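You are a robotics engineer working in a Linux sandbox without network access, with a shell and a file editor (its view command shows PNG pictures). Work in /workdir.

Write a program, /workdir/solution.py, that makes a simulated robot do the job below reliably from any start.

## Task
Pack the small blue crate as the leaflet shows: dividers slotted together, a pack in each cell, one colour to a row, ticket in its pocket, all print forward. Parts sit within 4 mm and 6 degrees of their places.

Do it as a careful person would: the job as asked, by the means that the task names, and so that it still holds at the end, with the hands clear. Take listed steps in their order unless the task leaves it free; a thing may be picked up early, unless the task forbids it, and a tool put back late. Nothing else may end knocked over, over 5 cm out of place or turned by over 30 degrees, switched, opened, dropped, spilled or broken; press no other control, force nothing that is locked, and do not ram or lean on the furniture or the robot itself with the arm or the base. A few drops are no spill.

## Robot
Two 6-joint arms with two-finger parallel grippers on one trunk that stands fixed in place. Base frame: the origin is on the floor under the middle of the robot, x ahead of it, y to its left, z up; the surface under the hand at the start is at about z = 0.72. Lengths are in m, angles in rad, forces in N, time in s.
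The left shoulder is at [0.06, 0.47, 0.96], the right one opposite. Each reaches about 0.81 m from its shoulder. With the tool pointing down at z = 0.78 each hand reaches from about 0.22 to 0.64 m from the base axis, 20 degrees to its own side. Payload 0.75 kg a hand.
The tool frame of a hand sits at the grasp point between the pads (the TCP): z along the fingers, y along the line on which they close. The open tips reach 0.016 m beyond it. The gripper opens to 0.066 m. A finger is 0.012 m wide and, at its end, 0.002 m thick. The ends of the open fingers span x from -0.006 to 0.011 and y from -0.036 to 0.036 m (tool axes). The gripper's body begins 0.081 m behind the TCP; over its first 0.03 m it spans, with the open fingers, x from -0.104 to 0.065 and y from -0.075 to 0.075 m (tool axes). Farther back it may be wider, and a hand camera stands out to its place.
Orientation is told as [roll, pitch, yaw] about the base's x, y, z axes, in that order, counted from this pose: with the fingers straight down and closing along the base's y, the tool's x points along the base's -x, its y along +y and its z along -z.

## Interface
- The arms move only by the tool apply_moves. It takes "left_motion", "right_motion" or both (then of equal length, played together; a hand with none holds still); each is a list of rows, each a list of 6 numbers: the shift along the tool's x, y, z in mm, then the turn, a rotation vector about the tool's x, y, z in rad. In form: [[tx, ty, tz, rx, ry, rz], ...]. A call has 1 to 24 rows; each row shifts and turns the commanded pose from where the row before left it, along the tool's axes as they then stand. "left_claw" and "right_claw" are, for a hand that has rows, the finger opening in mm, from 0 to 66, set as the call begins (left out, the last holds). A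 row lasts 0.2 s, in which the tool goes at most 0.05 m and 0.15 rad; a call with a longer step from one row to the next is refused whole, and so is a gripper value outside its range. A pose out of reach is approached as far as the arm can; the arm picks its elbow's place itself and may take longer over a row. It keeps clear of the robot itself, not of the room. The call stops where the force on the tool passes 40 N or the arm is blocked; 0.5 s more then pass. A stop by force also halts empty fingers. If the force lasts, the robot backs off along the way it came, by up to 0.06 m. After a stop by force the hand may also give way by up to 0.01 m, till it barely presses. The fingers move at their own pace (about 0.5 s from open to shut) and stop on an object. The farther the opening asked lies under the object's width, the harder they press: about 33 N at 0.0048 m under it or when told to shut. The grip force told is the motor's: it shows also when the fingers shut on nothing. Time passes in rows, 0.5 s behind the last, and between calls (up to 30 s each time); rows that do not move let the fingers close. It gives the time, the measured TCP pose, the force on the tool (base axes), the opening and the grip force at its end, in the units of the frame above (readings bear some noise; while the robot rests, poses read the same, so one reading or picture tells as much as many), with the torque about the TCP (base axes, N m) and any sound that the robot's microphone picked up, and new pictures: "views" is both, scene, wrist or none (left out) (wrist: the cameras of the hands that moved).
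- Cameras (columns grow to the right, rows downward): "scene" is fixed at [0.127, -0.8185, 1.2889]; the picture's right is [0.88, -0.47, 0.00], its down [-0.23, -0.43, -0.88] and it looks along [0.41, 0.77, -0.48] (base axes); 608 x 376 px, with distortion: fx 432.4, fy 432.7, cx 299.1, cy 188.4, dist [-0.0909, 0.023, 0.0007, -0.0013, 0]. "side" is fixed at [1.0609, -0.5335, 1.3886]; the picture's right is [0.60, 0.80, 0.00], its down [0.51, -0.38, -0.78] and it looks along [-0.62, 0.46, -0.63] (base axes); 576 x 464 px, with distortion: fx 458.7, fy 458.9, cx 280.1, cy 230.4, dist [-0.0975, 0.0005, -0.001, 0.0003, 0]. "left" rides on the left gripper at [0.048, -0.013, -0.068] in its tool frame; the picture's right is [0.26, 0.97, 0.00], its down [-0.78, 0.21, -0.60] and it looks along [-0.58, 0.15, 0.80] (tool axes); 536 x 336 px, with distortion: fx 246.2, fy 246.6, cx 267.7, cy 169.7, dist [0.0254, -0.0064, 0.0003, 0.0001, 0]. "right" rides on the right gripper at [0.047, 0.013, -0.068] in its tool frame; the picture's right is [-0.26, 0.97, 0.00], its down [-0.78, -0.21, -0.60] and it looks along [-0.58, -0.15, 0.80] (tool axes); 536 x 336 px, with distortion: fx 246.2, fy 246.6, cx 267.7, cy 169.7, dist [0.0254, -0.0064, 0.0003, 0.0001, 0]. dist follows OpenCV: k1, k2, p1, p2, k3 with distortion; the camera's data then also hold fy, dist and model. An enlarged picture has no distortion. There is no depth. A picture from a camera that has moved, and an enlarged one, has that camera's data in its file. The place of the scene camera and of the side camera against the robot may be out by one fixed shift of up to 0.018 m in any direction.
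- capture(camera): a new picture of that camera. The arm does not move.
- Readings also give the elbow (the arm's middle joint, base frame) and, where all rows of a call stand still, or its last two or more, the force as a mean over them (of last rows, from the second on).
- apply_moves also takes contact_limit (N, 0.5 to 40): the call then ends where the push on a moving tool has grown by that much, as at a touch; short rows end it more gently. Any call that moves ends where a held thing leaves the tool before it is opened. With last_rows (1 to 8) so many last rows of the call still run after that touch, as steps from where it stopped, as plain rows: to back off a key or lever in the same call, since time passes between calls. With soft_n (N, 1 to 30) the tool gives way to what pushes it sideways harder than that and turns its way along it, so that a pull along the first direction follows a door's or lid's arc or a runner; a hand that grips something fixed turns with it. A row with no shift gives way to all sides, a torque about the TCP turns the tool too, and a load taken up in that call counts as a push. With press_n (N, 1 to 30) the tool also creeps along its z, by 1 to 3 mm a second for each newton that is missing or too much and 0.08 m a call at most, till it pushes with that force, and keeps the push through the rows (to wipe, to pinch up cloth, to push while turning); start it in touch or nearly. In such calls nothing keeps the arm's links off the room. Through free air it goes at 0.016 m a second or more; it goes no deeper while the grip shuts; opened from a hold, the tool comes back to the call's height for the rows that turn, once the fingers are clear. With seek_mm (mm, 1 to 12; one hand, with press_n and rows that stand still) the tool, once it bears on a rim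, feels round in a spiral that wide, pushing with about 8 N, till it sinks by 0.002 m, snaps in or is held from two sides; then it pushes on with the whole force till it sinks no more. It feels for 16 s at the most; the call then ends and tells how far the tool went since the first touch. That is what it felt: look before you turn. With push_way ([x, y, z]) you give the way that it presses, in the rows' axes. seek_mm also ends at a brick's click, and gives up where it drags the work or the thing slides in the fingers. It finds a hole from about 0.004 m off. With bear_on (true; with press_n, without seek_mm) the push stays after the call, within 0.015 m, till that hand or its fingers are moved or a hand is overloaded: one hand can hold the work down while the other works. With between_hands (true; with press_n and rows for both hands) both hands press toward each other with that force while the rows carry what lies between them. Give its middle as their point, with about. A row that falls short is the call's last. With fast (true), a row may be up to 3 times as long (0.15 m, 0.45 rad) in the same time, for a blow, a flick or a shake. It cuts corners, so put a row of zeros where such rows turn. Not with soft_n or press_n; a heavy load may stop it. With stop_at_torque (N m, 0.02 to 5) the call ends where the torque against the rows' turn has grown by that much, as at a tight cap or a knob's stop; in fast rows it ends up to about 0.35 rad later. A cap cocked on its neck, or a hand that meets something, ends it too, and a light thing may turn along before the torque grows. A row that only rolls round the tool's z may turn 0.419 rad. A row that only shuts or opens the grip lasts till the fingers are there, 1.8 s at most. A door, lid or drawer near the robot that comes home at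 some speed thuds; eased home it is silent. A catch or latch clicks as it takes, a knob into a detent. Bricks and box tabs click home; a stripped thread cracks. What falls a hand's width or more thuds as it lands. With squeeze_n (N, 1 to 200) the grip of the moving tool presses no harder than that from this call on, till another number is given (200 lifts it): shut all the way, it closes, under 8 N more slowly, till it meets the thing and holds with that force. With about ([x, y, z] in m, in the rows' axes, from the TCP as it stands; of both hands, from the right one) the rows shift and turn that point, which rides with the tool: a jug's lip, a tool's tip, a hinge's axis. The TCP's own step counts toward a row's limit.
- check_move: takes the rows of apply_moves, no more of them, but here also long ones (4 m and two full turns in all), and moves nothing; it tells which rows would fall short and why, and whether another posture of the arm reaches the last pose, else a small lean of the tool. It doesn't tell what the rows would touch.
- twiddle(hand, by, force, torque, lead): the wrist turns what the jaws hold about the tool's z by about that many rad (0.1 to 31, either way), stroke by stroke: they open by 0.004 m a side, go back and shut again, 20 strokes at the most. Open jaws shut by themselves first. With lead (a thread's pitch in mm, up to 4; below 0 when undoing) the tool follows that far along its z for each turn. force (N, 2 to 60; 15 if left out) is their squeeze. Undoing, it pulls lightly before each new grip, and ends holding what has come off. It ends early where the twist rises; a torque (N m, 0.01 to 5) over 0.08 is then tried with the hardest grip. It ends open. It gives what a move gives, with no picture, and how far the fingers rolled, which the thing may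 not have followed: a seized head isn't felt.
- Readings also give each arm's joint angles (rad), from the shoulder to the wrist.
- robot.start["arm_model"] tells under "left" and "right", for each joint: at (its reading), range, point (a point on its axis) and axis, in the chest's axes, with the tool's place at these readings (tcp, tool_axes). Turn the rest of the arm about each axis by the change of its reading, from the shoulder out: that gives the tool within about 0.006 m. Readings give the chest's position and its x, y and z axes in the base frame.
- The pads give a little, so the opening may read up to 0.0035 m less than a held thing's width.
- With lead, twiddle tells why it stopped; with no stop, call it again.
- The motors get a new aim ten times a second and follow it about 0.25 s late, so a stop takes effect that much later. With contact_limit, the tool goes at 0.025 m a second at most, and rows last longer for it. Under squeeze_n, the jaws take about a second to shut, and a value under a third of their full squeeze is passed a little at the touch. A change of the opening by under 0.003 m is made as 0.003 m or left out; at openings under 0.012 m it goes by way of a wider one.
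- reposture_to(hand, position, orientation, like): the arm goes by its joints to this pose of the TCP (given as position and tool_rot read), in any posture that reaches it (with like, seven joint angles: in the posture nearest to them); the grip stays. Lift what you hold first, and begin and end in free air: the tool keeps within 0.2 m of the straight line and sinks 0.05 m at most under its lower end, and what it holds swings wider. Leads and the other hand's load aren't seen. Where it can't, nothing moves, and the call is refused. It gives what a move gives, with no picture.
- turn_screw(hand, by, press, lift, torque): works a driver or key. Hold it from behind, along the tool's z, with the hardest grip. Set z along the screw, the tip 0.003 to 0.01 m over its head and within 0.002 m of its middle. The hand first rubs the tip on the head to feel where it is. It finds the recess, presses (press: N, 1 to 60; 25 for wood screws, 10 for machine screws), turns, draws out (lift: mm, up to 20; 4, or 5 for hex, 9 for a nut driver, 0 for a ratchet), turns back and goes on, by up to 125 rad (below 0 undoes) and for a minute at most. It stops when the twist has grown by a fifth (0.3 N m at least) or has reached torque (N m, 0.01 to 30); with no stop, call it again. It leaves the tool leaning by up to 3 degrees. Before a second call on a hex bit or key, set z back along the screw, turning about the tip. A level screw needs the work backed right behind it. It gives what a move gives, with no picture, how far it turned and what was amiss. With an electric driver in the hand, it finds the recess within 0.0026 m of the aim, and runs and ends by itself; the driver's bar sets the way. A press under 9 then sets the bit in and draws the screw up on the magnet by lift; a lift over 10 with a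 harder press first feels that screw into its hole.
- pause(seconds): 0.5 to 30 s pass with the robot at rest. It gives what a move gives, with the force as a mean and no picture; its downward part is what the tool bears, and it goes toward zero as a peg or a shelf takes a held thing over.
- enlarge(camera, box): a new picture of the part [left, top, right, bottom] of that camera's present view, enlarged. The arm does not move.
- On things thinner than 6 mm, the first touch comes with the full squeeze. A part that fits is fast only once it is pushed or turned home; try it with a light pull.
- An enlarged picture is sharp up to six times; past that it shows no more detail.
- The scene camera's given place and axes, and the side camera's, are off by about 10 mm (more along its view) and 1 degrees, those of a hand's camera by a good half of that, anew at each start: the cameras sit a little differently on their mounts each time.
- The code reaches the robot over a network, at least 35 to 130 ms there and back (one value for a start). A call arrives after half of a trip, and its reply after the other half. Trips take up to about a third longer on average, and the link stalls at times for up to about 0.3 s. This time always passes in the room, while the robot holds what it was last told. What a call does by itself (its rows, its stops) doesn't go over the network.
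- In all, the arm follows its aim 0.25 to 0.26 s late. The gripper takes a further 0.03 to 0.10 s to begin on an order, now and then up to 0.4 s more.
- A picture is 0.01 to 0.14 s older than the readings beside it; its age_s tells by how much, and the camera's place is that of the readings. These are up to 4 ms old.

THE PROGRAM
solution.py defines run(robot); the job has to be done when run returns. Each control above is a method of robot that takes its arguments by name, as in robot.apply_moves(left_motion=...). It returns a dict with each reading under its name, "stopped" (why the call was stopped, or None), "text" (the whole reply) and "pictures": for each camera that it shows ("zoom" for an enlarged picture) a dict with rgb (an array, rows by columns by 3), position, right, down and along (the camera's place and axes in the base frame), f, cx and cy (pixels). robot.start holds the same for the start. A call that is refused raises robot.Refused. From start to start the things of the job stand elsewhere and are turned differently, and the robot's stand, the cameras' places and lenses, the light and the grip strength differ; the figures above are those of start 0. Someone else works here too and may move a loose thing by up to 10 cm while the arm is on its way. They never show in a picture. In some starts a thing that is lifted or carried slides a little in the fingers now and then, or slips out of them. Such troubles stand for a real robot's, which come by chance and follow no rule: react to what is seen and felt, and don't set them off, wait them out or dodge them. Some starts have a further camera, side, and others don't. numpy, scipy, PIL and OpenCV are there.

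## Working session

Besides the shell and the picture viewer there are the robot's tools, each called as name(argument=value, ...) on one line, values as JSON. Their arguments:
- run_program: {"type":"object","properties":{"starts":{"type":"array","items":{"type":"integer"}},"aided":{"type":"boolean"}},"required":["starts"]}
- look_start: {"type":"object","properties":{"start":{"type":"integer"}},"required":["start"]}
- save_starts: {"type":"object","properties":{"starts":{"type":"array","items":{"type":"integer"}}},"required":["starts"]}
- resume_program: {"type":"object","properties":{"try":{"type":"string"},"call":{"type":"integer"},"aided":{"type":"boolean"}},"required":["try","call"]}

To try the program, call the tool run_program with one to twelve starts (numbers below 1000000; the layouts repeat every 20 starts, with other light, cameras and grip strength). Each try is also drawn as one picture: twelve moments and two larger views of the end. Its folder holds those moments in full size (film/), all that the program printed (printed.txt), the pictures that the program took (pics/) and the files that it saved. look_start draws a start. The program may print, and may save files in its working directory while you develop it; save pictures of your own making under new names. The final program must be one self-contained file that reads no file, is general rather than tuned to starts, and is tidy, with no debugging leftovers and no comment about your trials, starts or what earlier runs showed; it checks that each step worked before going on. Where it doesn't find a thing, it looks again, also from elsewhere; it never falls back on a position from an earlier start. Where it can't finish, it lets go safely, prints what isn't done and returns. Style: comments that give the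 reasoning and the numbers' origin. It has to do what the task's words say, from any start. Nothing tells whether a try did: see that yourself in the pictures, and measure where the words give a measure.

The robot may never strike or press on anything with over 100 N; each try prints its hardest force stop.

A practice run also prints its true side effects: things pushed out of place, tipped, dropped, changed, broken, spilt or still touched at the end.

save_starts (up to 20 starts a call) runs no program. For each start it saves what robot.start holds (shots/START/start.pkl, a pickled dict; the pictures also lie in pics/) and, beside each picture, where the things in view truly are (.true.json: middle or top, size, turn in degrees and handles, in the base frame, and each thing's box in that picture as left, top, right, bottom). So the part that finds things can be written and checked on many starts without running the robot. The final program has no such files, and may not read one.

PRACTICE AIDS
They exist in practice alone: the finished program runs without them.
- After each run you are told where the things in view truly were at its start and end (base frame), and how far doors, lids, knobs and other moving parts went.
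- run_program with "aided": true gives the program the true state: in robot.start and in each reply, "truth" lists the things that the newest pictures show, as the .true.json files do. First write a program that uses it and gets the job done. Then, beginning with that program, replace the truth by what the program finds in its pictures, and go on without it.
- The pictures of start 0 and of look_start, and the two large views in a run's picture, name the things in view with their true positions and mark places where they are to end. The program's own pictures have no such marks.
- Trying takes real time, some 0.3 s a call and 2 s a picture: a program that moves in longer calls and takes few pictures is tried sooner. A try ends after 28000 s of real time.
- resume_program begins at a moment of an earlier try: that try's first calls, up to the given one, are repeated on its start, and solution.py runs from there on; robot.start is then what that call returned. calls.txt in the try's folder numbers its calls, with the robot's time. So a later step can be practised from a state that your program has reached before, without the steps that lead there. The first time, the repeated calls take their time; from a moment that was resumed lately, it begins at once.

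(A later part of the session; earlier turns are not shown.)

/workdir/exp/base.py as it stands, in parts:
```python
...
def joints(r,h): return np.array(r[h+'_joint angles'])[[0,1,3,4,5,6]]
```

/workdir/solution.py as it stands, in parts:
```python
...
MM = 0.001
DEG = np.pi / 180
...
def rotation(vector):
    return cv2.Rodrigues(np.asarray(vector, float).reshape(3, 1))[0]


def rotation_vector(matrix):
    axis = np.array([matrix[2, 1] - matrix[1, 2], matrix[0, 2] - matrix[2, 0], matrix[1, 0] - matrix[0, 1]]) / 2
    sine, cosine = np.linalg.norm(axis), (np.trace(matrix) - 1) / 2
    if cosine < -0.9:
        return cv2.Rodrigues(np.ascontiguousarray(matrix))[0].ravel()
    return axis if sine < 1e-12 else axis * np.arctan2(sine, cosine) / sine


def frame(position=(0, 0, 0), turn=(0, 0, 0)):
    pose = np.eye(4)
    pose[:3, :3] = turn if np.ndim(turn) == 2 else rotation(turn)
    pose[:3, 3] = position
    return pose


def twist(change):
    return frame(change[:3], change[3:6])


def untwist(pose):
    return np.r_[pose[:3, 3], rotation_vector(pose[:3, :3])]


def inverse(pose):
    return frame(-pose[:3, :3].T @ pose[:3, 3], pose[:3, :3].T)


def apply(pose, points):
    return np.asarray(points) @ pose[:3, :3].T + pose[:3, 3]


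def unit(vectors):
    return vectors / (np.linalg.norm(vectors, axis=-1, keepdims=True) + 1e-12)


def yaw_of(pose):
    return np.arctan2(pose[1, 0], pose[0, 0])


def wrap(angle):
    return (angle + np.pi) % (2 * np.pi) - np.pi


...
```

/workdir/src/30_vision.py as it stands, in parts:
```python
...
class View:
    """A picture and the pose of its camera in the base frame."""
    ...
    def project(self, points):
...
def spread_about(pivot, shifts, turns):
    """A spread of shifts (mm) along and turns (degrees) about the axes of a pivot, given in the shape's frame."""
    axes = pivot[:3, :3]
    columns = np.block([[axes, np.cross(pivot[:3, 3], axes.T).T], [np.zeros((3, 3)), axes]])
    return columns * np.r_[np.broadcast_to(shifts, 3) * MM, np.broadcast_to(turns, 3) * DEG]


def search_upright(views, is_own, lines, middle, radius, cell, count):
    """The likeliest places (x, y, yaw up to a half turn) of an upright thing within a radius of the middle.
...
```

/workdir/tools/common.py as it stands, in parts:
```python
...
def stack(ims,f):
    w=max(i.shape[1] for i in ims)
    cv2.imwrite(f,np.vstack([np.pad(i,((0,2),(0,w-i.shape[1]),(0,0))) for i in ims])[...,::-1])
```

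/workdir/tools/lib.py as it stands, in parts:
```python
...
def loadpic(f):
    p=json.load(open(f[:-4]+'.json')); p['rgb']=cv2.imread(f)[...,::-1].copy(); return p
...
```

```bash
cd /workdir && cat > src/20_arm.py <<'E'

# ---------------------------------------------------------------------------
# Arms
# ---------------------------------------------------------------------------

DOWN = np.diag([-1.0, 1, -1, 1])    # the tool's axes with the fingers straight down
JOINTS = [0, 1, 3, 4, 5, 6]         # the third entry of the robot's joint lists is no joint
ROWS_PER_CALL, ROW_SHIFT, ROW_TURN = 24, 0.049, 0.148       # just inside the robot's limits
FAST, SLOW, CREEP = 40 * MM, 12 * MM, 3 * MM                # length of a row

# How far an arm may differ from its readings (one standard deviation): the joints' zeros (rad), their give under
# the hand's weight (rad for a metre of lever), the camera's seat on the hand and the arm's on the trunk (m, rad).
ARM_DOUBT = np.array([[0.04] * 6, [0.08] * 6, [0.006] * 3 + [0.008] * 3, [0.002] * 3 + [0.004] * 3])


class Trouble(Exception):
    """A step did not work."""


class Link:
    """The robot and its newest readings."""

    def __init__(self, robot):
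        self.robot, self.readings = robot, dict(robot.start)

    def call(self, name, **arguments):
        reply = getattr(self.robot, name)(**arguments)
        self.readings.update(reply)
        return reply


def told_pose(picture):
    left, _, right = np.linalg.svd(np.column_stack([picture["right"], picture["down"], picture["along"]]))
    return frame(picture["position"], left @ right)


class Arm:
    """One arm: its kinematics, its calibration, and moves that allow for the friction of its joints.

    Angles are those of a right arm; the left one counts its waist and its two rolls the other way round.
    """

    def __init__(self, link, side):
        start = link.robot.start
        model = start["arm_model"][side]
        points, axes = np.array(model["point"]), np.array(model["axis"])
        upper = points[3] - points[1]
        self.link, self.side = link, side
        self.shoulder = points[1] + start["chest position"]
        self.outward = np.sign(self.shoulder[1])
        self.upper, self.fore = np.linalg.norm(upper), np.linalg.norm(points[5] - points[3])
        self.hand = np.linalg.norm(model["tcp"] - points[5])
        self.crank = np.arctan2(np.cross([0, 0, 1], upper) @ axes[1], upper[2]) - model["at"][1]
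        signs = np.where([1, 0, 0, 1, 0, 1], -self.outward, 1)
        self.limits = np.sort(np.array(model["range"])[JOINTS] * signs[:, None])
        # A nearly straight elbow or wrist can't be steered, and a forearm rolled on its back would swing round.
        self.limits[2, 0], self.limits[3], self.limits[4, 0] = self.crank + 0.26, (-1.5, 1.5), 0.25
        self.mount = inverse(self.read_pose()) @ told_pose(start["pictures"][side])
        # The hands are sent straight down at the start; what is read beyond that is sag.
        self.command = frame(start[side + "_position"], np.round(self.read_pose()[:3, :3]))
        self.errors = np.zeros_like(ARM_DOUBT)
        self.lead_errors = np.zeros((2, 6))

    def forward(self, q):
        """The tool's pose at these joint angles, as the motors reckon it."""
        upper = rotation([0, 0, q[0]]) @ rotation([0, q[1] + self.crank, 0])
        fore = upper @ rotation([0, q[2] - self.crank, 0])
        hand = fore @ rotation([0, 0, q[3]]) @ rotation([0, q[4], 0]) @ rotation([0, 0, q[5]])
        return frame(self.shoulder + self.upper * upper[:, 2] + self.fore * fore[:, 2] + self.hand * hand[:, 2], hand)

    def backward(self, poses):
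        """The joint angles for one such pose or an array of them; the arm is straight where they are too far."""
        reach = poses[..., :3, 3] - self.hand * poses[..., :3, 2] - self.shoulder
        span = np.clip(np.linalg.norm(reach, axis=-1), 0.05, self.upper + self.fore - 1e-6)
        heading, slope = np.arctan2(reach[..., 1], reach[..., 0]), np.arccos(unit(reach)[..., 2])
        upper = slope - np.arccos((self.upper ** 2 + span ** 2 - self.fore ** 2) / (2 * self.upper * span))
        fore = slope + np.arccos((self.fore ** 2 + span ** 2 - self.upper ** 2) / (2 * self.fore * span))
        x, y, z = (poses[..., row, :3] for row in range(3))
        cos, sin = np.cos(heading)[..., None], np.sin(heading)[..., None]
        x, y = cos * x + sin * y, cos * y - sin * x
        cos, sin = np.cos(fore)[..., None], np.sin(fore)[..., None]
        x, z = cos * x - sin * z, cos * z + sin * x
        return np.stack([heading, upper - self.crank, fore - upper + self.crank, np.arctan2(y[..., 2], x[..., 2]),
                         np.arccos(np.clip(z[..., 2], -1, 1)), np.arctan2(z[..., 1], -z[..., 0])], -1)

    def levers(self, q):
        """The lever of the hand's weight about each joint; the weight acts about 0.08 m beyond the wrist."""
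        fore = q[1] + q[2]
        ahead = 0.08 * (np.sin(fore) * np.cos(q[4]) + np.cos(fore) * np.sin(q[4]) * np.cos(q[3]))
        elbow = self.fore * np.sin(fore) + ahead
        return np.array([0, self.upper * np.sin(q[1] + self.crank) + elbow, elbow,
                         -0.08 * np.sin(fore) * np.sin(q[4]) * np.sin(q[3]),
                         0.08 * (np.cos(fore) * np.sin(q[4]) + np.sin(fore) * np.cos(q[4]) * np.cos(q[3])), 0])

    def seat(self, errors):
        return frame(self.shoulder) @ twist(errors[3]) @ frame(-self.shoulder)

    def tool_at(self, q, errors):
        return self.seat(errors) @ self.forward(q + errors[0] + errors[1] * self.levers(q))

    def camera_at(self, q, errors):
        return self.tool_at(q, errors) @ self.mount @ twist(errors[2])

    def angles_for(self, pose):
        """The readings at which the tool truly has this pose."""
        q = self.backward(inverse(self.seat(self.errors)) @ pose) - self.errors[0]
        return q - self.errors[1] * self.levers(q - self.errors[1] * self.levers(q))

    def reaches(self, poses, reserve=0.14):
        """Whether these true poses leave every joint that much room (rad) for corrections."""
        stretched = self.levers([0, 0.6, 0.8, 0, 1.7, 0])
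        q = self.backward(inverse(self.seat(self.errors)) @ poses) - self.errors[0] - self.errors[1] * stretched
        return ((q > self.limits[:, 0] + reserve) & (q < self.limits[:, 1] - reserve)).all(-1)

    def read_pose(self):
        roll, pitch, yaw = self.link.readings[self.side + "_tool_rot"]
        turn = rotation([0, 0, yaw]) @ rotation([0, pitch, 0]) @ rotation([roll, 0, 0])
        return frame(self.link.readings[self.side + "_position"], turn) @ DOWN

    def angles(self):
        return self.backward(self.read_pose())

    def tool(self):
        return self.tool_at(self.angles(), self.errors)

    def camera(self):
        return self.camera_at(self.angles(), self.errors)

    def opening(self):
        return self.link.readings[self.side + "_grip_width"]

    def looking(self, eye, target, yaw):
        """The tool's pose, near this yaw, with the camera at the eye and the target in view above the fingers."""
        ray = rotation([0, 0, yaw]) @ DOWN[:3, :3] @ self.mount[:3, :3] @ unit(np.array([0, -0.3, 1]))
        sight = unit(target - eye)
        turn = rotation(unit(np.cross(ray, sight)) * np.arccos(np.clip(ray @ sight, -1, 1)))
        turn = turn @ rotation([0, 0, yaw]) @ DOWN[:3, :3]
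        return frame(eye - turn @ self.mount[:3, 3], turn)

    def lead(self, q, direction):
        """How far the command has to be ahead of joints that move up (1) or down (-1), or hold still (0).

        The figures come from stepping each joint to and fro; the shoulder's grow with the arm's lever.
        What they miss is learnt from every move.
        """
        lever = self.levers(q)[1]
        sag = np.array([0, -0.045 * (lever - 0.3), 0, 0, -0.008, 0])
        friction = np.array([0.003, 0.009 + 0.025 * lever, 0.006, 0.003, 0.005, 0.003])
        up = (1 + direction) / 2
        return sag + friction * direction + (1 - up) * self.lead_errors[0] + up * self.lead_errors[1]

    def send(self, commands, opening=None):
        """Take the commanded pose through these poses."""
        rows = []
        for goal in commands:
            change = untwist(inverse(self.command) @ goal)
            count = int(max(np.linalg.norm(change[:3]) / ROW_SHIFT, np.linalg.norm(change[3:]) / ROW_TURN)) + 1
            for to_go in range(count, 0, -1):
                change = untwist(inverse(self.command) @ goal) / to_go
                rows.append([*map(float, change[:3] / MM), *map(float, change[3:])])
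                self.command = self.command @ twist(change)
        fingers = {} if opening is None else {self.side + "_claw": opening}
        for first in range(0, len(rows), ROWS_PER_CALL):
            motion = {self.side + "_motion": rows[first:first + ROWS_PER_CALL]}
            stopped = self.link.call("apply_moves", **motion, **fingers)["stopped"]
            if stopped:
                raise Trouble(f"the {self.side} arm was stopped: {stopped}")

    def follow(self, path, free=True):
        """Take the joints through these angles, and leave them at rest in the middle of their friction."""
        path = np.clip(path, *self.limits.T)
        last, direction, commands = self.angles(), np.zeros(6), []
        for q in path:
            moving = abs(q - last) > 0.0007         # under this, the readings' own steps decide
            direction, last = np.where(moving, np.sign(q - last), direction), np.where(moving, q, last)
            commands.append(self.forward(q + self.lead(q, direction)))
        self.send(commands + commands[-1:] * 4 + [self.forward(path[-1] + self.lead(path[-1], np.zeros(6)))])
        if free:
            miss = np.clip(path[-1] - self.angles(), -0.02, 0.02)
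            self.lead_errors += miss * (0.25 * abs(direction) + 0.3 * np.array([direction < 0, direction > 0]))

    def slide(self, goal, row=SLOW, free=True):
        """Move the tool straight to a true pose."""
        start = self.tool()
        change = untwist(inverse(start) @ goal)
        count = int(max(np.linalg.norm(change[:3]), np.linalg.norm(change[3:]) * ROW_SHIFT / ROW_TURN) / row) + 1
        self.follow([self.angles_for(start @ twist(change * k / count)) for k in range(1, count + 1)], free)

    def travel(self, goal):
        """Move the wrist straight across, and turn the tool about the vertical the way that its roll allows."""
        start = self.tool()
        whole = goal[:3, :3] @ start[:3, :3].T
        waist, *_, roll = self.angles_for(goal) - self.angles()
        yaw = waist - roll + wrap(np.arctan2(whole[1, 0] - whole[0, 1], whole[0, 0] + whole[1, 1]) - waist + roll)
        lean = rotation_vector(rotation([0, 0, -yaw]) @ whole)
        first, last = (apply(pose, [0, 0, -self.hand]) for pose in (start, goal))
        turning = np.hypot(yaw, np.linalg.norm(lean))
        count = int(max(np.linalg.norm(last - first), turning * ROW_SHIFT / ROW_TURN) / FAST) + 1
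        path = []
        for part in np.arange(1, count + 1) / count:
            turn = rotation([0, 0, yaw * part]) @ rotation(lean * part) @ start[:3, :3]
            path.append(self.angles_for(frame(first + (last - first) * part + self.hand * turn[:, 2], turn)))
        self.follow(path)

    def set_fingers(self, opening):
        self.send([self.command] * 4, opening)

E
cat > src/50_eyes.py <<'E'

# ---------------------------------------------------------------------------
# Cameras and calibration
# ---------------------------------------------------------------------------

def upright(x, y, z, yaw):
    return frame([x, y, z], [0, 0, yaw])


def spot_crate(view, middle, radius):
    """The crate in a single picture whose camera pose is only roughly known, or None."""
    for x, y, yaw in search_upright([view], crate_edge, CRATE_LINES, middle, radius, 8 * MM, 3):
        rough = fit([view], CRATE_HULL, upright(x, y, TABLE, yaw), spread_about(np.eye(4), (8, 8, 12), 3),
                    (25, 14, 8), outline_only=True)
        fine = fit([view], CRATE, rough.pose, spread_about(np.eye(4), 4, 1), (5, 3, 2))
        if fine.share > 0.4 and fine.count > 200:
            return fine
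    return None


class Eyes:
    """The cameras, and where they truly are."""

    def __init__(self, link, arms):
        self.link, self.arms = link, arms
        self.pictures = link.robot.start["pictures"]
        self.fixed = {name: told_pose(picture) for name, picture in self.pictures.items() if name not in arms}

    def pose(self, camera):
        return self.arms[camera].camera() if camera in self.arms else self.fixed[camera]

    def look(self, camera, points=None):
        """A new picture; where points are given, enlarged as far as shows them all."""
        whole = View(camera, self.pictures[camera], self.pose(camera))
        if points is not None:
            pixels = np.clip(whole.project(points), 0, whole.size)
            size = whole.size * max(1 / 6, *(np.ptp(pixels, axis=0) + 12) / whole.size)
            if size[0] < 0.8 * whole.size[0]:
                corner = np.clip((pixels.min(0) + pixels.max(0) - size) / 2, 0, whole.size - size)
                reply = self.link.call("enlarge", camera=camera, box=[*map(round, np.r_[corner, corner + size])])
                return View(camera, reply["pictures"]["zoom"], whole.pose)
        picture = self.link.call("capture", camera=camera)["pictures"][camera]
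        return View(camera, picture, self.pose(camera))

    def park(self, arm):
        arm.travel(frame([0.32, 0.5 * arm.outward, 1.06]) @ DOWN)

    def first_sight(self):
        """The crate's rough pose: from the pictures at hand, else from above the table."""
        middle = np.array([0.42, 0.0])
        for camera, picture in self.pictures.items():
            found = spot_crate(View(camera, picture, self.pose(camera)), middle, 0.5)
            if found:
                return found.pose
        for arm, other in itertools.permutations(self.arms.values()):
            self.park(other)
            for y in arm.outward * np.array([0.05, 0.25]):
                arm.travel(arm.looking(np.array([0.28, y + 0.1 * arm.outward, 1.15]), np.array([0.42, y, TABLE]), 0))
                found = spot_crate(self.look(arm.side), middle, 0.5)
                if found:
                    return found.pose
        raise Trouble("the crate was not found")

    def calibration_poses(self, arm, crate, random, count=11):
        """Poses high over the table that show the crate, with joint angles as unlike each other as can be."""
        target, poses = apply(crate, [0, 0, 0.06]), []
        for _ in range(4000):
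            eye = np.array([random.uniform(0.18, target[0] + 0.03), arm.outward * random.uniform(-0.12, 0.42),
                            random.uniform(1.0, 1.16)])
            pose = arm.looking(eye, target + random.normal(0, 0.02, 3), random.uniform(-np.pi, np.pi))
            wrist = apply(pose, [0, 0, -arm.hand])
            if (-pose[2, 2] > np.cos(42 * DEG) and pose[2, 3] > 0.95 and np.linalg.norm(eye - target) < 0.5
                    and wrist[0] < target[0] + 0.03 and np.linalg.norm((wrist - arm.shoulder)[:2]) > 0.24
                    and arm.reaches(pose)):
                poses.append(pose)
        if len(poses) < count:
            raise Trouble(f"the {arm.side} hand can't get a view of the crate")
        angles = arm.backward(np.array(poses))
        scaled, chosen = angles / angles.std(0), [angles[:, 5].argmin(), angles[:, 5].argmax()]
        while len(chosen) < count:
            chosen.append(np.linalg.norm(scaled[:, None] - scaled[chosen], axis=2).min(1).argmax())
        return [poses[k] for k in sorted(chosen, key=lambda k: angles[k, 5])]

    def calibrate(self, crate, random):
        """Find each arm's errors from its camera's views of the crate. Gives the crate's pose and the views."""
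        sightings = []
        for arm, other in itertools.permutations(self.arms.values()):
            self.park(other)
            for pose in self.calibration_poses(arm, crate, random):
                arm.travel(pose)
                view = self.look(arm.side)
                found = spot_crate(view, crate[:2, 3], 0.3)
                if found:
                    # The readings' own steps come to about 0.4 mm and 0.1 degrees at the hand.
                    steps = spread_about(inverse(found.pose) @ view.pose, 0.4, 0.1)
                    weight = np.linalg.inv(np.linalg.cholesky(found.covariance + steps @ steps.T))
                    sightings.append((arm, arm.angles(), inverse(view.pose) @ found.pose, weight, view))

        def unpack(values):
            errors = dict(zip(self.arms.values(), values[3:].reshape(2, 4, 6) * ARM_DOUBT))
            return upright(values[0], values[1], TABLE, values[2]), errors

        def misses(values):
            pose, errors = unpack(values)
            rows = []
            for arm, angles, seen, weight, _ in sightings:
                miss = inverse(arm.camera_at(angles, errors[arm]) @ seen) @ pose
                rows.append(weight @ untwist(miss if miss[0, 0] > 0 else miss @ HALF_TURN))
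            return np.array(rows)

        values = np.r_[crate[:2, 3], yaw_of(crate), np.zeros(2 * ARM_DOUBT.size)]
        while min(sum(sighting[0] is arm for sighting in sightings) for arm in self.arms.values()) >= 8:
            values = least_squares(lambda v: np.r_[misses(v).ravel(), v[3:]], values, method="lm", ftol=1e-4).x
            sizes = np.linalg.norm(misses(values), axis=1)
            if sizes.max() < 6:
                crate, errors = unpack(values)
                for arm, angles, *_, view in sightings:
                    arm.errors, view.pose = errors[arm], arm.camera_at(angles, errors[arm])
                return crate, [sighting[-1] for sighting in sightings]
            del sightings[sizes.argmax()]
        raise Trouble("the views of the crate don't agree")


HALF_TURN = frame(turn=[0, 0, np.pi])
E
cat > exp/debug.py <<'E'

import pickle, time, traceback
DBG=dict(calls=[],fits=[],views={},ev=[]); _n=[0]
def _sh(M): v=untwist(M); return ' '.join('%.1f'%x for x in np.r_[v[:3]*1000,np.degrees(v[3:])])
def _name(s):
    for k,v in globals().items():
        if v is s: return k
        if getattr(v,'shape',None) is s: return k+'.shape'
        if getattr(v,'solid',None) is s: return k+'.solid'
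def say(*a): print('[%d]'%_n[0],*a)
def _wrap(owner,name):
    def deco(f):
        old=owner[name] if isinstance(owner,dict) else getattr(owner,name)
        new=lambda *a,**k:f(old,*a,**k)
        if isinstance(owner,dict): owner[name]=new
        else: setattr(owner,name,new)
    return deco
@_wrap(Link,'call')
def _(old,s,name,**k):
    r=old(s,name,**k); _n[0]+=1
    DBG['calls'].append((_n[0],name,k,{a:b for a,b in r.items() if a!='pictures'}))
    if r.get('stopped'): say('STOPPED',r['stopped'])
    for l in r['text'].split('\n'):
        if 'sound' in l or 'heard' in l: say('SOUND',l)
    return r
@_wrap(View,'__init__')
def _(old,s,camera,picture,pose):
    old(s,camera,picture,pose); s.n=_n[0]; s.key=(0,camera)
@_wrap(Eyes,'look')
def _(old,s,camera,*a,**k):
    v=old(s,camera,*a,**k); v.key=(_n[0],'zoom' if DBG['calls'][-1][1]=='enlarge' else camera); DBG['views'][v.key]=(camera,v.pose.copy(),{h:a.tool() for h,a in s.arms.items()}); return v
@_wrap(globals(),'fit')
def _(old,views,shape,pose,spread,reaches,others=(),outline_only=False):
    F=old(views,shape,pose,spread,reaches,others,outline_only)
    DBG['fits'].append(dict(n=_n[0],views=[(v.key,v.camera,v.pose.copy()) for v in views],shape=_name(shape),pose=pose,spread=spread,reaches=reaches,others=[(_name(s),p) for s,p in others],outline_only=outline_only,out=F.pose,share=F.share,count=F.count))
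    return F
def dump(): pickle.dump(DBG,open('dbg.pkl','wb'))
E
cat > exp/e7.py <<'E'
def run(robot):
    L=Link(robot); arms={h:Arm(L,h) for h in('right','left')}; E=Eyes(L,arms)
    try:
        C=E.first_sight(); C,views=E.calibrate(C,np.random.default_rng(0)); say('crate',_sh(C),len(views))
        DBG['crate']=C; DBG['errors']={h:a.errors for h,a in arms.items()}
        for h,dx,dy,z in(('left',-.04,.35,.86),('right',.02,-.29,.8)):
            A=arms[h]; t=np.array([C[0,3]+dx,C[1,3]+dy,z]); DBG[h]=[]
            for e,o,yaw in(((-.14,.08,.24),(-.02,.05),0),((-.14,-.08,.24),(-.02,-.05),0),((-.03,0,.24),(.05,0),0),((0,.12,.24),(0,.03),-90),((0,-.0,.24),(0,-.06),-90)):
                A.travel(A.looking(t+np.array(e)*[1,A.outward,1],t+[o[0],o[1]*A.outward,0],yaw*DEG*A.outward)); DBG[h].append(E.look(h).key)
            A.set_fingers(20); DBG[h+'20']=E.look(h).key; A.set_fingers(66)
            E.park(A)
    finally: dump()
E
cat src/*.py exp/debug.py exp/e7.py > solution.py
```

```text
(no output)
```

run_program(starts=[20,23,45,50,71,59,82,38])

```text
start 20: the program ran to its end; ended at 166 s after 78 calls; force stops 0; side effects: none; picture: runs/010_start20/film.png
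truly, at the start (base frame, m): small crate middle [0.526, -0.099, 0.764], turned -92.0 degrees; long divider middle [0.517, -0.31, 0.765], turned 8.0 degrees; short divider middle [0.528, -0.389, 0.765], turned 8.0 degrees; long divider middle [0.522, -0.349, 0.765], turned 8.0 degrees; short divider middle [0.533, -0.429, 0.765], turned 8.0 degrees; order ticket middle [0.539, -0.469, 0.766], turned 8.0 degrees; garlic pack middle [0.439, 0.251, 0.794], turned -78.0 degrees; garlic pack middle [0.54, 0.165, 0.794], turned -76.0 degrees; garlic pack middle [0.338, 0.336, 0.794], turned -79.0 degrees; salted pack middle [0.49, 0.373, 0.794], turned -73.0 degrees; salted pack middle [0.388, 0.128, 0.794], turned -75.0 degrees; salted pack middle [0.414, 0.355, 0.794], turned -76.0 degrees; chilli pack middle [0.363, 0.232, 0.794], turned -73.0 degrees; chilli pack middle [0.464, 0.147, 0.794], turned -79.0 degrees; chilli pack middle [0.515, 0.269, 0.794], turned -75.0 degrees; flavour tray middle [0.439, 0.251, 0.727], turned -76.0 degrees
truly, at the end (base frame, m): small crate middle [0.526, -0.099, 0.764], turned -92.0 degrees; long divider middle [0.517, -0.31, 0.765], turned 8.0 degrees; short divider middle [0.528, -0.389, 0.765], turned 8.0 degrees; long divider middle [0.522, -0.349, 0.765], turned 8.0 degrees; short divider middle [0.533, -0.429, 0.765], turned 8.0 degrees; order ticket middle [0.539, -0.469, 0.766], turned 8.0 degrees; garlic pack middle [0.439, 0.251, 0.794], turned -78.0 degrees; garlic pack middle [0.54, 0.165, 0.794], turned -76.0 degrees; garlic pack middle [0.338, 0.336, 0.794], turned -79.0 degrees; salted pack middle [0.49, 0.373, 0.794], turned -73.0 degrees; salted pack middle [0.388, 0.128, 0.794], turned -75.0 degrees; salted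 pack middle [0.414, 0.355, 0.794], turned -76.0 degrees; chilli pack middle [0.363, 0.232, 0.794], turned -73.0 degrees; chilli pack middle [0.464, 0.147, 0.794], turned -79.0 degrees; chilli pack middle [0.515, 0.269, 0.794], turned -75.0 degrees; divider stand middle [0.528, -0.389, 0.734], turned -82.0 degrees
truly, parts that move: bench scale tare button slides from 0 (shut) to 2 (open) mm: -0 at the start, -0 to -0 on the way, -0 at the end
[49] crate 525.1 -101.8 720.0 0.0 0.0 87.8 18

start 23: the program ran to its end; ended at 160 s after 78 calls; force stops 0; side effects: none; picture: runs/010_start23/film.png
truly, at the start (base frame, m): small crate middle [0.553, 0.045, 0.764], turned -83.0 degrees; long divider middle [0.526, -0.178, 0.765], turned 5.0 degrees; short divider middle [0.532, -0.258, 0.765], turned 5.0 degrees; long divider middle [0.529, -0.218, 0.765], turned 5.0 degrees; short divider middle [0.536, -0.297, 0.765], turned 5.0 degrees; order ticket middle [0.539, -0.338, 0.766], turned 5.0 degrees; garlic pack middle [0.481, 0.4, 0.794], turned -73.0 degrees; garlic pack middle [0.588, 0.323, 0.794], turned -72.0 degrees; garlic pack middle [0.373, 0.477, 0.794], turned -75.0 degrees; salted pack middle [0.521, 0.526, 0.794], turned -69.0 degrees; salted pack middle [0.44, 0.274, 0.794], turned -70.0 degrees; salted pack middle [0.447, 0.502, 0.794], turned -72.0 degrees; chilli pack middle [0.407, 0.376, 0.794], turned -69.0 degrees; chilli pack middle [0.514, 0.299, 0.794], turned -75.0 degrees; chilli pack middle [0.555, 0.425, 0.794], turned -70.0 degrees; flavour tray middle [0.481, 0.4, 0.727], turned -72.0 degrees
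truly, at the end (base frame, m): small crate middle [0.553, 0.045, 0.764], turned -83.0 degrees; long divider middle [0.526, -0.178, 0.765], turned 5.0 degrees; short divider middle [0.532, -0.258, 0.765], turned 5.0 degrees; long divider middle [0.529, -0.218, 0.765], turned 5.0 degrees; short divider middle [0.536, -0.297, 0.765], turned 5.0 degrees; order ticket middle [0.539, -0.338, 0.766], turned 5.0 degrees; garlic pack middle [0.481, 0.4, 0.794], turned -73.0 degrees; garlic pack middle [0.588, 0.323, 0.794], turned -72.0 degrees; garlic pack middle [0.373, 0.477, 0.794], turned -75.0 degrees; salted pack middle [0.521, 0.526, 0.794], turned -69.0 degrees; salted pack middle [0.44, 0.274, 0.794], turned -70.0 degrees; salted pack middle [0.447, 0.502, 0.794], turned -72.0 degrees; chilli pack middle [0.407, 0.376, 0.794], turned -69.0 degrees; chilli pack middle [0.514, 0.299, 0.794], turned -75.0 degrees; chilli pack middle [0.555, 0.425, 0.794], turned -70.0 degrees; flavour tray middle [0.481, 0.4, 0.727], turned -72.0 degrees
[49] crate 560.9 45.4 720.0 0.0 0.0 96.6 17

start 45: the program crashed; ended at 113 s after 49 calls; force stops 0; side effects: none; picture: runs/010_start45/film.png
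truly, at the start (base frame, m): small crate middle [0.471, -0.201, 0.764], turned 4.0 degrees; long divider middle [0.512, -0.365, 0.765], turned -8.0 degrees; short divider middle [0.5, -0.444, 0.765], turned -8.0 degrees; long divider middle [0.506, -0.405, 0.765], turned -8.0 degrees; short divider middle [0.494, -0.484, 0.765], turned -8.0 degrees; order ticket middle [0.489, -0.524, 0.766], turned -8.0 degrees; garlic pack middle [0.438, 0.184, 0.794], turned -82.0 degrees; garlic pack middle [0.533, 0.092, 0.794], turned -80.0 degrees; garlic pack middle [0.342, 0.276, 0.794], turned -83.0 degrees; salted pack middle [0.496, 0.303, 0.794], turned -77.0 degrees; salted pack middle [0.379, 0.066, 0.794], turned -79.0 degrees; salted pack middle [0.419, 0.29, 0.794], turned -80.0 degrees; chilli pack middle [0.361, 0.171, 0.794], turned -77.0 degrees; chilli pack middle [0.456, 0.079, 0.794], turned -83.0 degrees; chilli pack middle [0.514, 0.198, 0.794], turned -79.0 degrees; flavour tray middle [0.438, 0.184, 0.727], turned -80.0 degrees
truly, at the end (base frame, m): small crate middle [0.471, -0.201, 0.764], turned 4.0 degrees; long divider middle [0.512, -0.365, 0.765], turned -8.0 degrees; short divider middle [0.5, -0.444, 0.765], turned -8.0 degrees; long divider middle [0.506, -0.405, 0.765], turned -8.0 degrees; short divider middle [0.494, -0.484, 0.765], turned -8.0 degrees; order ticket middle [0.489, -0.524, 0.766], turned -8.0 degrees; garlic pack middle [0.438, 0.184, 0.794], turned -82.0 degrees; garlic pack middle [0.533, 0.092, 0.794], turned -80.0 degrees; garlic pack middle [0.342, 0.276, 0.794], turned -83.0 degrees; salted pack middle [0.496, 0.303, 0.794], turned -77.0 degrees; salted pack middle [0.379, 0.066, 0.794], turned -79.0 degrees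; salted pack middle [0.419, 0.29, 0.794], turned -80.0 degrees; chilli pack middle [0.361, 0.171, 0.794], turned -77.0 degrees; chilli pack middle [0.456, 0.079, 0.794], turned -83.0 degrees; chilli pack middle [0.514, 0.198, 0.794], turned -79.0 degrees; flavour tray middle [0.438, 0.184, 0.727], turned -80.0 degrees
truly, parts that move: bench scale tare button slides from 0 (shut) to 2 (open) mm: -0 at the start, -0 to -0 on the way, -0 at the end
Traceback (most recent call last):
  File "solution.py", line 743, in run
    C=E.first_sight(); C,views=E.calibrate(C,np.random.default_rng(0)); say('crate',_sh(C),len(views))
                               ~~~~~~~~~~~^^^^^^^^^^^^^^^^^^^^^^^^^^^^
  File "solution.py", line 699, in calibrate
    raise Trouble("the views of the crate don't agree")
<run_path>.Trouble: the views of the crate don't agree

start 50: the program crashed; ended at 104 s after 56 calls; force stops 0; side effects: none; picture: runs/010_start50/film.png
truly, at the start (base frame, m): small crate middle [0.381, 0.025, 0.764], turned 16.0 degrees; long divider middle [0.384, -0.172, 0.765], turned 13.0 degrees; short divider middle [0.402, -0.25, 0.765], turned 13.0 degrees; long divider middle [0.393, -0.211, 0.765], turned 13.0 degrees; short divider middle [0.411, -0.289, 0.765], turned 13.0 degrees; order ticket middle [0.42, -0.328, 0.766], turned 13.0 degrees; garlic pack middle [0.347, 0.413, 0.794], turned -80.0 degrees; garlic pack middle [0.445, 0.324, 0.794], turned -78.0 degrees; garlic pack middle [0.249, 0.502, 0.794], turned -81.0 degrees; salted pack middle [0.401, 0.534, 0.794], turned -75.0 degrees; salted pack middle [0.293, 0.292, 0.794], turned -77.0 degrees; salted pack middle [0.325, 0.518, 0.794], turned -78.0 degrees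; chilli pack middle [0.271, 0.397, 0.794], turned -75.0 degrees; chilli pack middle [0.369, 0.308, 0.794], turned -81.0 degrees; chilli pack middle [0.423, 0.429, 0.794], turned -77.0 degrees; flavour tray middle [0.347, 0.413, 0.727], turned -78.0 degrees
truly, at the end (base frame, m): small crate middle [0.381, 0.025, 0.764], turned 16.0 degrees; long divider middle [0.384, -0.172, 0.765], turned 13.0 degrees; short divider middle [0.402, -0.25, 0.765], turned 13.0 degrees; long divider middle [0.393, -0.211, 0.765], turned 13.0 degrees; short divider middle [0.411, -0.289, 0.765], turned 13.0 degrees; order ticket middle [0.42, -0.328, 0.766], turned 13.0 degrees; garlic pack middle [0.347, 0.413, 0.794], turned -80.0 degrees; garlic pack middle [0.445, 0.324, 0.794], turned -78.0 degrees; garlic pack middle [0.249, 0.502, 0.794], turned -81.0 degrees; salted pack middle [0.401, 0.534, 0.794], turned -75.0 degrees; salted pack middle [0.293, 0.292, 0.794], turned -77.0 degrees; salted pack middle [0.325, 0.518, 0.794], turned -78.0 degrees; chilli pack middle [0.271, 0.397, 0.794], turned -75.0 degrees; chilli pack middle [0.369, 0.308, 0.794], turned -81.0 degrees; chilli pack middle [0.423, 0.429, 0.794], turned -77.0 degrees; divider stand middle [0.402, -0.25, 0.734], turned -77.0 degrees
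Traceback (most recent call last):
  File "solution.py", line 743, in run
    C=E.first_sight(); C,views=E.calibrate(C,np.random.default_rng(0)); say('crate',_sh(C),len(views))
                               ~~~~~~~~~~~^^^^^^^^^^^^^^^^^^^^^^^^^^^^
  File "solution.py", line 699, in calibrate
    raise Trouble("the views of the crate don't agree")
<run_path>.Trouble: the views of the crate don't agree

start 71: the program crashed; ended at 81 s after 41 calls; force stops 1, the hardest at 40 N; side effects: none; picture: runs/010_start71/film.png
truly, at the start (base frame, m): small crate middle [0.469, 0.04, 0.764], turned -82.0 degrees; long divider middle [0.491, -0.177, 0.765], turned 14.0 degrees; short divider middle [0.511, -0.254, 0.765], turned 14.0 degrees; long divider middle [0.501, -0.215, 0.765], turned 14.0 degrees; short divider middle [0.521, -0.293, 0.765], turned 14.0 degrees; order ticket middle [0.531, -0.332, 0.766], turned 14.0 degrees; garlic pack middle [0.438, 0.385, 0.794], turned -83.0 degrees; garlic pack middle [0.53, 0.291, 0.794], turned -82.0 degrees; garlic pack middle [0.345, 0.48, 0.794], turned -85.0 degrees; salted pack middle [0.499, 0.502, 0.794], turned -79.0 degrees; salted pack middle [0.376, 0.268, 0.794], turned -80.0 degrees; salted pack middle [0.422, 0.491, 0.794], turned -82.0 degrees; chilli pack middle [0.36, 0.374, 0.794], turned -79.0 degrees; chilli pack middle [0.453, 0.279, 0.794], turned -85.0 degrees; chilli pack middle [0.515, 0.397, 0.794], turned -80.0 degrees; flavour tray middle [0.438, 0.385, 0.727], turned -82.0 degrees
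truly, at the end (base frame, m): small crate middle [0.469, 0.04, 0.764], turned -82.0 degrees; long divider middle [0.491, -0.177, 0.765], turned 14.0 degrees; short divider middle [0.511, -0.254, 0.765], turned 14.0 degrees; long divider middle [0.501, -0.215, 0.765], turned 14.0 degrees; short divider middle [0.521, -0.293, 0.765], turned 14.0 degrees; order ticket middle [0.531, -0.332, 0.766], turned 14.0 degrees; garlic pack middle [0.439, 0.385, 0.794], turned -79.0 degrees; garlic pack middle [0.53, 0.291, 0.794], turned -82.0 degrees; garlic pack middle [0.345, 0.48, 0.794], turned -85.0 degrees; salted pack middle [0.499, 0.502, 0.794], turned -79.0 degrees; salted pack middle [0.416, 0.28, 0.794], turned -90.0 degrees; salted pack middle [0.422, 0.491, 0.794], turned -82.0 degrees; chilli pack middle [0.288, 0.337, 0.756], turned -66.0 degrees; chilli pack middle [0.461, 0.28, 0.796], turned -85.0 degrees; chilli pack middle [0.515, 0.397, 0.794], turned -80.0 degrees; flavour tray middle [0.438, 0.385, 0.727], turned -82.0 degrees
[41] STOPPED stopped in row 5 (left hand): the force on the tool passed its limit at 40 N (the readings are from after the stop); the commanded pose is now the measured one
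Traceback (most recent call last):
  File "solution.py", line 743, in run
    C=E.first_sight(); C,views=E.calibrate(C,np.random.default_rng(0)); say('crate',_sh(C),len(views))
                               ~~~~~~~~~~~^^^^^^^^^^^^^^^^^^^^^^^^^^^^
  File "solution.py", line 668, in calibrate
    arm.travel(pose)
    ~~~~~~~~~~^^^^^^
  File "solution.py", line 269, in travel
    self.follow(path)
    ~~~~~~~~~~~^^^^^^
  File "solution.py", line 243, in follow
    self.send(commands + commands[-1:] * 4 + [self.forward(path[-1] + self.lead(path[-1], np.zeros(6)))])
    ~~~~~~~~~^^^^^^^^^^^^^^^^^^^^^^^^^^^^^^^^^^^^^^^^^^^^^^^^^^^^^^^^^^^^^^^^^^^^^^^^^^^^^^^^^^^^^^^^^^^^
  File "solution.py", line 233, in send
    raise Trouble(f"the {self.side} arm was stopped: {stopped}")
<run_path>.Trouble: the left arm was stopped: stopped in row 5 (left hand): the force on the tool passed its limit at 40 N (the readings are from after the stop); the commanded pose is now the measured one

start 59: the program ran to its end; ended at 163 s after 77 calls; force stops 0; side effects: none; picture: runs/010_start59/film.png
truly, at the start (base frame, m): small crate middle [0.424, 0.014, 0.764], turned -177.0 degrees; long divider middle [0.426, -0.169, 0.765], turned 3.0 degrees; short divider middle [0.43, -0.249, 0.765], turned 3.0 degrees; long divider middle [0.428, -0.209, 0.765], turned 3.0 degrees; short divider middle [0.432, -0.289, 0.765], turned 3.0 degrees; order ticket middle [0.434, -0.33, 0.766], turned 3.0 degrees; garlic pack middle [0.399, 0.399, 0.794], turned -78.0 degrees; garlic pack middle [0.499, 0.313, 0.794], turned -77.0 degrees; garlic pack middle [0.298, 0.486, 0.794], turned -80.0 degrees; salted pack middle [0.45, 0.521, 0.794], turned -74.0 degrees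; salted pack middle [0.347, 0.277, 0.794], turned -75.0 degrees; salted pack middle [0.374, 0.504, 0.794], turned -77.0 degrees; chilli pack middle [0.323, 0.382, 0.794], turned -74.0 degrees; chilli pack middle [0.423, 0.295, 0.794], turned -80.0 degrees; chilli pack middle [0.474, 0.417, 0.794], turned -75.0 degrees; flavour tray middle [0.399, 0.399, 0.727], turned -77.0 degrees
truly, at the end (base frame, m): small crate middle [0.424, 0.014, 0.764], turned -177.0 degrees; long divider middle [0.426, -0.169, 0.765], turned 3.0 degrees; short divider middle [0.43, -0.249, 0.765], turned 3.0 degrees; long divider middle [0.428, -0.209, 0.765], turned 3.0 degrees; short divider middle [0.432, -0.289, 0.765], turned 3.0 degrees; order ticket middle [0.434, -0.33, 0.766], turned 3.0 degrees; garlic pack middle [0.399, 0.399, 0.794], turned -78.0 degrees; garlic pack middle [0.499, 0.313, 0.794], turned -77.0 degrees; garlic pack middle [0.298, 0.486, 0.794], turned -80.0 degrees; salted pack middle [0.45, 0.521, 0.794], turned -74.0 degrees; salted pack middle [0.347, 0.277, 0.794], turned -75.0 degrees; salted pack middle [0.374, 0.504, 0.794], turned -77.0 degrees; chilli pack middle [0.323, 0.382, 0.794], turned -74.0 degrees; chilli pack middle [0.423, 0.295, 0.794], turned -80.0 degrees; chilli pack middle [0.474, 0.417, 0.794], turned -75.0 degrees; flavour tray middle [0.399, 0.399, 0.727], turned -77.0 degrees
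[48] crate 422.7 8.5 720.0 0.0 0.0 3.0 19

start 82: the program ran to its end; ended at 164 s after 79 calls; force stops 0; side effects: none; picture: runs/010_start82/film.png
truly, at the start (base frame, m): small crate middle [0.424, -0.075, 0.764], turned -25.0 degrees; long divider middle [0.465, -0.267, 0.765], turned 9.0 degrees; short divider middle [0.477, -0.346, 0.765], turned 9.0 degrees; long divider middle [0.471, -0.307, 0.765], turned 9.0 degrees; short divider middle [0.483, -0.386, 0.765], turned 9.0 degrees; order ticket middle [0.49, -0.426, 0.766], turned 9.0 degrees; garlic pack middle [0.394, 0.276, 0.794], turned -85.0 degrees; garlic pack middle [0.484, 0.179, 0.794], turned -83.0 degrees; garlic pack middle [0.304, 0.373, 0.794], turned -86.0 degrees; salted pack middle [0.459, 0.391, 0.794], turned -80.0 degrees; salted pack middle [0.329, 0.161, 0.794], turned -82.0 degrees; salted pack middle [0.382, 0.382, 0.794], turned -83.0 degrees; chilli pack middle [0.317, 0.267, 0.794], turned -80.0 degrees; chilli pack middle [0.406, 0.17, 0.794], turned -86.0 degrees; chilli pack middle [0.471, 0.285, 0.794], turned -82.0 degrees; flavour tray middle [0.394, 0.276, 0.727], turned -83.0 degrees
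truly, at the end (base frame, m): small crate middle [0.424, -0.075, 0.764], turned -25.0 degrees; long divider middle [0.465, -0.267, 0.765], turned 9.0 degrees; short divider middle [0.477, -0.346, 0.765], turned 9.0 degrees; long divider middle [0.471, -0.307, 0.765], turned 9.0 degrees; short divider middle [0.483, -0.386, 0.765], turned 9.0 degrees; order ticket middle [0.49, -0.426, 0.766], turned 9.0 degrees; garlic pack middle [0.394, 0.276, 0.794], turned -85.0 degrees; garlic pack middle [0.484, 0.179, 0.794], turned -83.0 degrees; garlic pack middle [0.304, 0.373, 0.794], turned -86.0 degrees; salted pack middle [0.459, 0.391, 0.794], turned -80.0 degrees; salted pack middle [0.329, 0.161, 0.794], turned -82.0 degrees; salted pack middle [0.382, 0.382, 0.794], turned -83.0 degrees; chilli pack middle [0.317, 0.267, 0.794], turned -80.0 degrees; chilli pack middle [0.406, 0.17, 0.794], turned -86.0 degrees; chilli pack middle [0.471, 0.285, 0.794], turned -82.0 degrees; divider stand middle [0.477, -0.346, 0.734], turned -81.0 degrees
truly, parts that move: bench scale tare button slides from 0 (shut) to 2 (open) mm: -0 at the start, -0 to -0 on the way, -0 at the end
[50] crate 431.1 -66.3 720.0 0.0 0.0 155.5 20

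start 38: the program ran to its end; ended at 153 s after 77 calls; force stops 0; side effects: none; picture: runs/010_start38/film.png
truly, at the start (base frame, m): small crate middle [0.409, 0.029, 0.764], turned 8.0 degrees; long divider middle [0.454, -0.228, 0.765], turned -11.0 degrees; short divider middle [0.439, -0.307, 0.765], turned -11.0 degrees; long divider middle [0.446, -0.267, 0.765], turned -11.0 degrees; short divider middle [0.431, -0.346, 0.765], turned -11.0 degrees; order ticket middle [0.423, -0.386, 0.766], turned -11.0 degrees; garlic pack middle [0.394, 0.326, 0.794], turned -85.0 degrees; garlic pack middle [0.484, 0.229, 0.794], turned -83.0 degrees; garlic pack middle [0.304, 0.423, 0.794], turned -86.0 degrees; salted pack middle [0.459, 0.441, 0.794], turned -80.0 degrees; salted pack middle [0.329, 0.211, 0.794], turned -82.0 degrees; salted pack middle [0.382, 0.432, 0.794], turned -83.0 degrees; chilli pack middle [0.317, 0.317, 0.794], turned -80.0 degrees; chilli pack middle [0.394, 0.221, 0.794], turned -91.0 degrees; chilli pack middle [0.471, 0.335, 0.794], turned -82.0 degrees; flavour tray middle [0.394, 0.326, 0.727], turned -83.0 degrees
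truly, at the end (base frame, m): small crate middle [0.409, 0.029, 0.764], turned 8.0 degrees; long divider middle [0.454, -0.228, 0.765], turned -11.0 degrees; short divider middle [0.439, -0.307, 0.765], turned -11.0 degrees; long divider middle [0.446, -0.267, 0.765], turned -11.0 degrees; short divider middle [0.431, -0.346, 0.765], turned -11.0 degrees; order ticket middle [0.423, -0.386, 0.766], turned -11.0 degrees; garlic pack middle [0.394, 0.326, 0.794], turned -85.0 degrees; garlic pack middle [0.484, 0.229, 0.794], turned -83.0 degrees; garlic pack middle [0.304, 0.423, 0.794], turned -86.0 degrees; salted pack middle [0.459, 0.441, 0.794], turned -80.0 degrees; salted pack middle [0.329, 0.211, 0.794], turned -82.0 degrees; salted pack middle [0.382, 0.432, 0.794], turned -83.0 degrees; chilli pack middle [0.317, 0.317, 0.794], turned -80.0 degrees; chilli pack middle [0.394, 0.221, 0.794], turned -91.0 degrees; chilli pack middle [0.471, 0.335, 0.794], turned -82.0 degrees; flavour tray middle [0.394, 0.326, 0.727], turned -83.0 degrees
[48] crate 410.4 32.1 720.0 0.0 0.0 7.0 22
```

```bash
cd /workdir && cat >> tools/lib.py <<'E'
class Run:
    def __init__(s,name):
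        s.dir=sorted(glob.glob(f'/workdir/runs/*{name}'))[-1]; s.start=int(s.dir.split('start')[1]); s.D=pickle.load(open(s.dir+'/dbg.pkl','rb')); s.calls=s.D['calls']; s.fits=s.D['fits']
    def pic(s,key): return loadpic(f'{s.dir}/pics/{key[0]:03d}_{key[1]}.png')
    def view(s,key,cam=None,pose=None):
        if pose is None: cam,pose=s.D['views'][key][:2]
        v=View(cam,s.pic(key),pose); v.key=key; return v
    def refit(s,f,**k):
        views=[s.view(*v) for v in f['views']]
        a=dict(shape=eval(f['shape']),pose=f['pose'],spread=f['spread'],reaches=f['reaches'],others=[(eval(n),p) for n,p in f['others'] if n],outline_only=f['outline_only']); a.update(k)
        return views,fit(views,**a)
E
cat > tools/t2.py <<'E'
from lib import *
R=Run('010_start71')
for n,name,k,r in R.calls[30:]:
    if name=='apply_moves': print(n,len(k.get('left_motion',[])),r['time_s'],r['left_position'],r['left_tool_rot'],r['left_joint angles'])
for nm in('010_start50','010_start45','010_start71'):
  R=Run(nm)
  for n,name,k,r in R.calls:
    for l in r['text'].split('\n'):
        if not l.startswith(('time_s','left_','right_','chest','left joints','right joints','picture')): print(nm,n,l[:330])
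print(R.calls[-2][3]['text'][-300:]); print(sorted(glob.glob(R.dir+'/pics/*png'))[4:8],list(R.D['views'])[:4])
E
python tools/t2.py
```

```text
31 24 70.4 [0.2862, 0.165, 0.8241] [1.088, 0.131, -2.623] [0.888, 0.393, 0.0, 2.639, 3.04, 0.981, 1.435]
32 10 71.2 [0.286, 0.1651, 0.824] [1.088, 0.131, -2.623] [0.89, 0.393, 0.0, 2.639, 3.042, 0.983, 1.435]
34 24 72.2 [0.2851, 0.1646, 0.8241] [1.093, 0.131, -2.622] [0.894, 0.398, 0.0, 2.641, 3.046, 0.995, 1.435]
35 24 72.9 [0.2851, 0.1715, 0.816] [1.05, 0.098, -2.597] [0.887, 0.398, 0.0, 2.646, 3.053, 0.956, 1.468]
36 3 74.1 [0.2862, 0.1662, 0.8182] [1.061, 0.087, -2.593] [0.894, 0.398, 0.0, 2.632, 3.056, 0.953, 1.482]
38 24 75.2 [0.3034, 0.1596, 0.8398] [1.18, -0.045, -2.499] [0.871, 0.398, 0.0, 2.613, 3.061, 1.049, 1.63]
39 17 79.2 [0.4239, 0.3017, 0.8895] [0.385, 0.799, 2.592] [0.119, 0.138, 0.0, 2.309, 1.457, 0.674, 1.335]
41 24 80.9 [0.3651, 0.3015, 0.8588] [0.829, 0.925, -3.108] [0.129, 0.264, 0.0, 2.683, 2.29, 1.019, 0.667]
010_start50 4 taken
010_start50 6 taken
010_start50 8 taken
010_start50 10 taken
010_start50 13 taken
010_start50 15 taken
010_start50 17 taken
010_start50 19 taken
010_start50 21 taken
010_start50 24 taken
010_start50 26 taken
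010_start50 29 taken
010_start50 31 taken
010_start50 32 left hand out of reach, approached as far as the arm can: row 5 (row 5: joint 6 at its end (1 is at the shoulder); short by 0.011 m and 0.122 rad)
010_start50 33 taken
010_start50 34 left hand out of reach, approached as far as the arm can: row 9 (row 9: the arm would meet the robot's body; short by 0.006 m and 0.105 rad)
010_start50 35 taken
010_start50 36 left hand out of reach, approached as far as the arm can: row 1 (row 1: the arm would meet the robot's body; short by 0.042 m and 0.087 rad)
010_start50 37 taken
010_start50 38 left hand out of reach, approached as far as the arm can: row 1 (row 1: the arm would meet the robot's body; short by 0.045 m and 0.14 rad)
010_start50 39 taken
010_start50 40 left hand out of reach, approached as far as the arm can: row 1 (row 1: the arm would meet the robot's body; short by 0.033 m and 0.14 rad)
010_start50 42 taken
010_start50 43 left hand out of reach, approached as far as the arm can: row 2 (row 2: the arm would meet the robot's body; short by 0.024 m and 0.14 rad)
010_start50 45 taken
010_start50 46 left hand out of reach, approached as far as the arm can: row 6 (row 6: the arm would meet the robot's body; short by 0.033 m and 0.122 rad)
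010_start50 48 taken
010_start50 49 left hand out of reach, approached as far as the arm can: row 1 (row 1: the arm would meet the robot's body; short by 0.024 m and 0.087 rad)
010_start50 50 left hand out of reach, approached as far as the arm can: row 13 (row 13: the arm would meet the robot's body; short by 0.018 m and 0.122 rad)
010_start50 51 left hand out of reach, approached as far as the arm can: row 1 (row 1: the arm would meet the robot's body; short by 0.016 m and 0.122 rad)
010_start50 52 taken
010_start50 53 left hand out of reach, approached as far as the arm can: row 17 (row 17: joint 6 at its end (1 is at the shoulder); short by 0.012 m and 0.105 rad)
010_start50 54 left hand out of reach, approached as far as the arm can: row 22 (row 22: the arm would meet the robot's body; short by 0.012 m and 0.07 rad)
010_start50 55 left hand out of reach, approached as far as the arm can: row 1 (row 1: the arm would meet the robot's body; short by 0.023 m and 0.122 rad)
010_start50 56 taken
010_start45 4 taken
010_start45 6 taken
010_start45 8 taken
010_start45 10 taken
010_start45 13 taken
010_start45 15 taken
010_start45 17 taken
010_start45 19 taken
010_start45 21 taken
010_start45 23 taken
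010_start45 25 taken
010_start45 28 taken
010_start45 31 taken
010_start45 33 taken
010_start45 35 taken
010_start45 37 taken
010_start45 39 taken
010_start45 41 taken
010_start45 43 taken
010_start45 45 taken
010_start45 47 taken
010_start45 49 taken
010_start71 4 taken
010_start71 6 taken
010_start71 8 taken
010_start71 10 taken
010_start71 12 taken
010_start71 14 taken
010_start71 16 taken
010_start71 18 taken
010_start71 20 taken
010_start71 22 taken
010_start71 24 taken
010_start71 28 taken
010_start71 29 left hand out of reach, approached as far as the arm can: row 2 (row 2: joint 6 at its end (1 is at the shoulder); short by 0.027 m and 0.105 rad)
010_start71 30 taken
010_start71 31 left hand out of reach, approached as far as the arm can: row 8 (row 8: the arm would meet the robot's body; short by 0.021 m and 0.122 rad)
010_start71 32 left hand out of reach, approached as far as the arm can: row 1 (row 1: the arm would meet the robot's body; short by 0.016 m and 0.122 rad)
010_start71 33 taken
010_start71 34 left hand out of reach, approached as far as the arm can: row 1 (row 1: the arm would meet the robot's body; short by 0.028 m and 0.14 rad)
010_start71 35 left hand out of reach, approached as far as the arm can: row 1 (row 1: joint 4 at its end (1 is at the shoulder); short by 0.006 m and 0.07 rad)
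010_start71 37 taken
010_start71 38 left hand out of reach, approached as far as the arm can: row 2 (row 2: joint 4 at its end (1 is at the shoulder); short by 0.009 m and 0.07 rad)
010_start71 40 taken
010_start71 41 left hand out of reach, approached as far as the arm can: row 4 (row 4: the arm would meet the robot's body; short by 0.016 m and 0.07 rad)
010_start71 41 stops so far: 1, the hardest at 40 N
010_start71 41 stopped in row 5 (left hand): the force on the tool passed its limit at 40 N (the readings are from after the stop); the commanded pose is now the measured one
taken
['/workdir/runs/010_start71/pics/005_right.png', '/workdir/runs/010_start71/pics/008_right.png', '/workdir/runs/010_start71/pics/010_right.png', '/workdir/runs/010_start71/pics/013_right.png'] [(4, 'right'), (6, 'right'), (8, 'right'), (10, 'right')]
```

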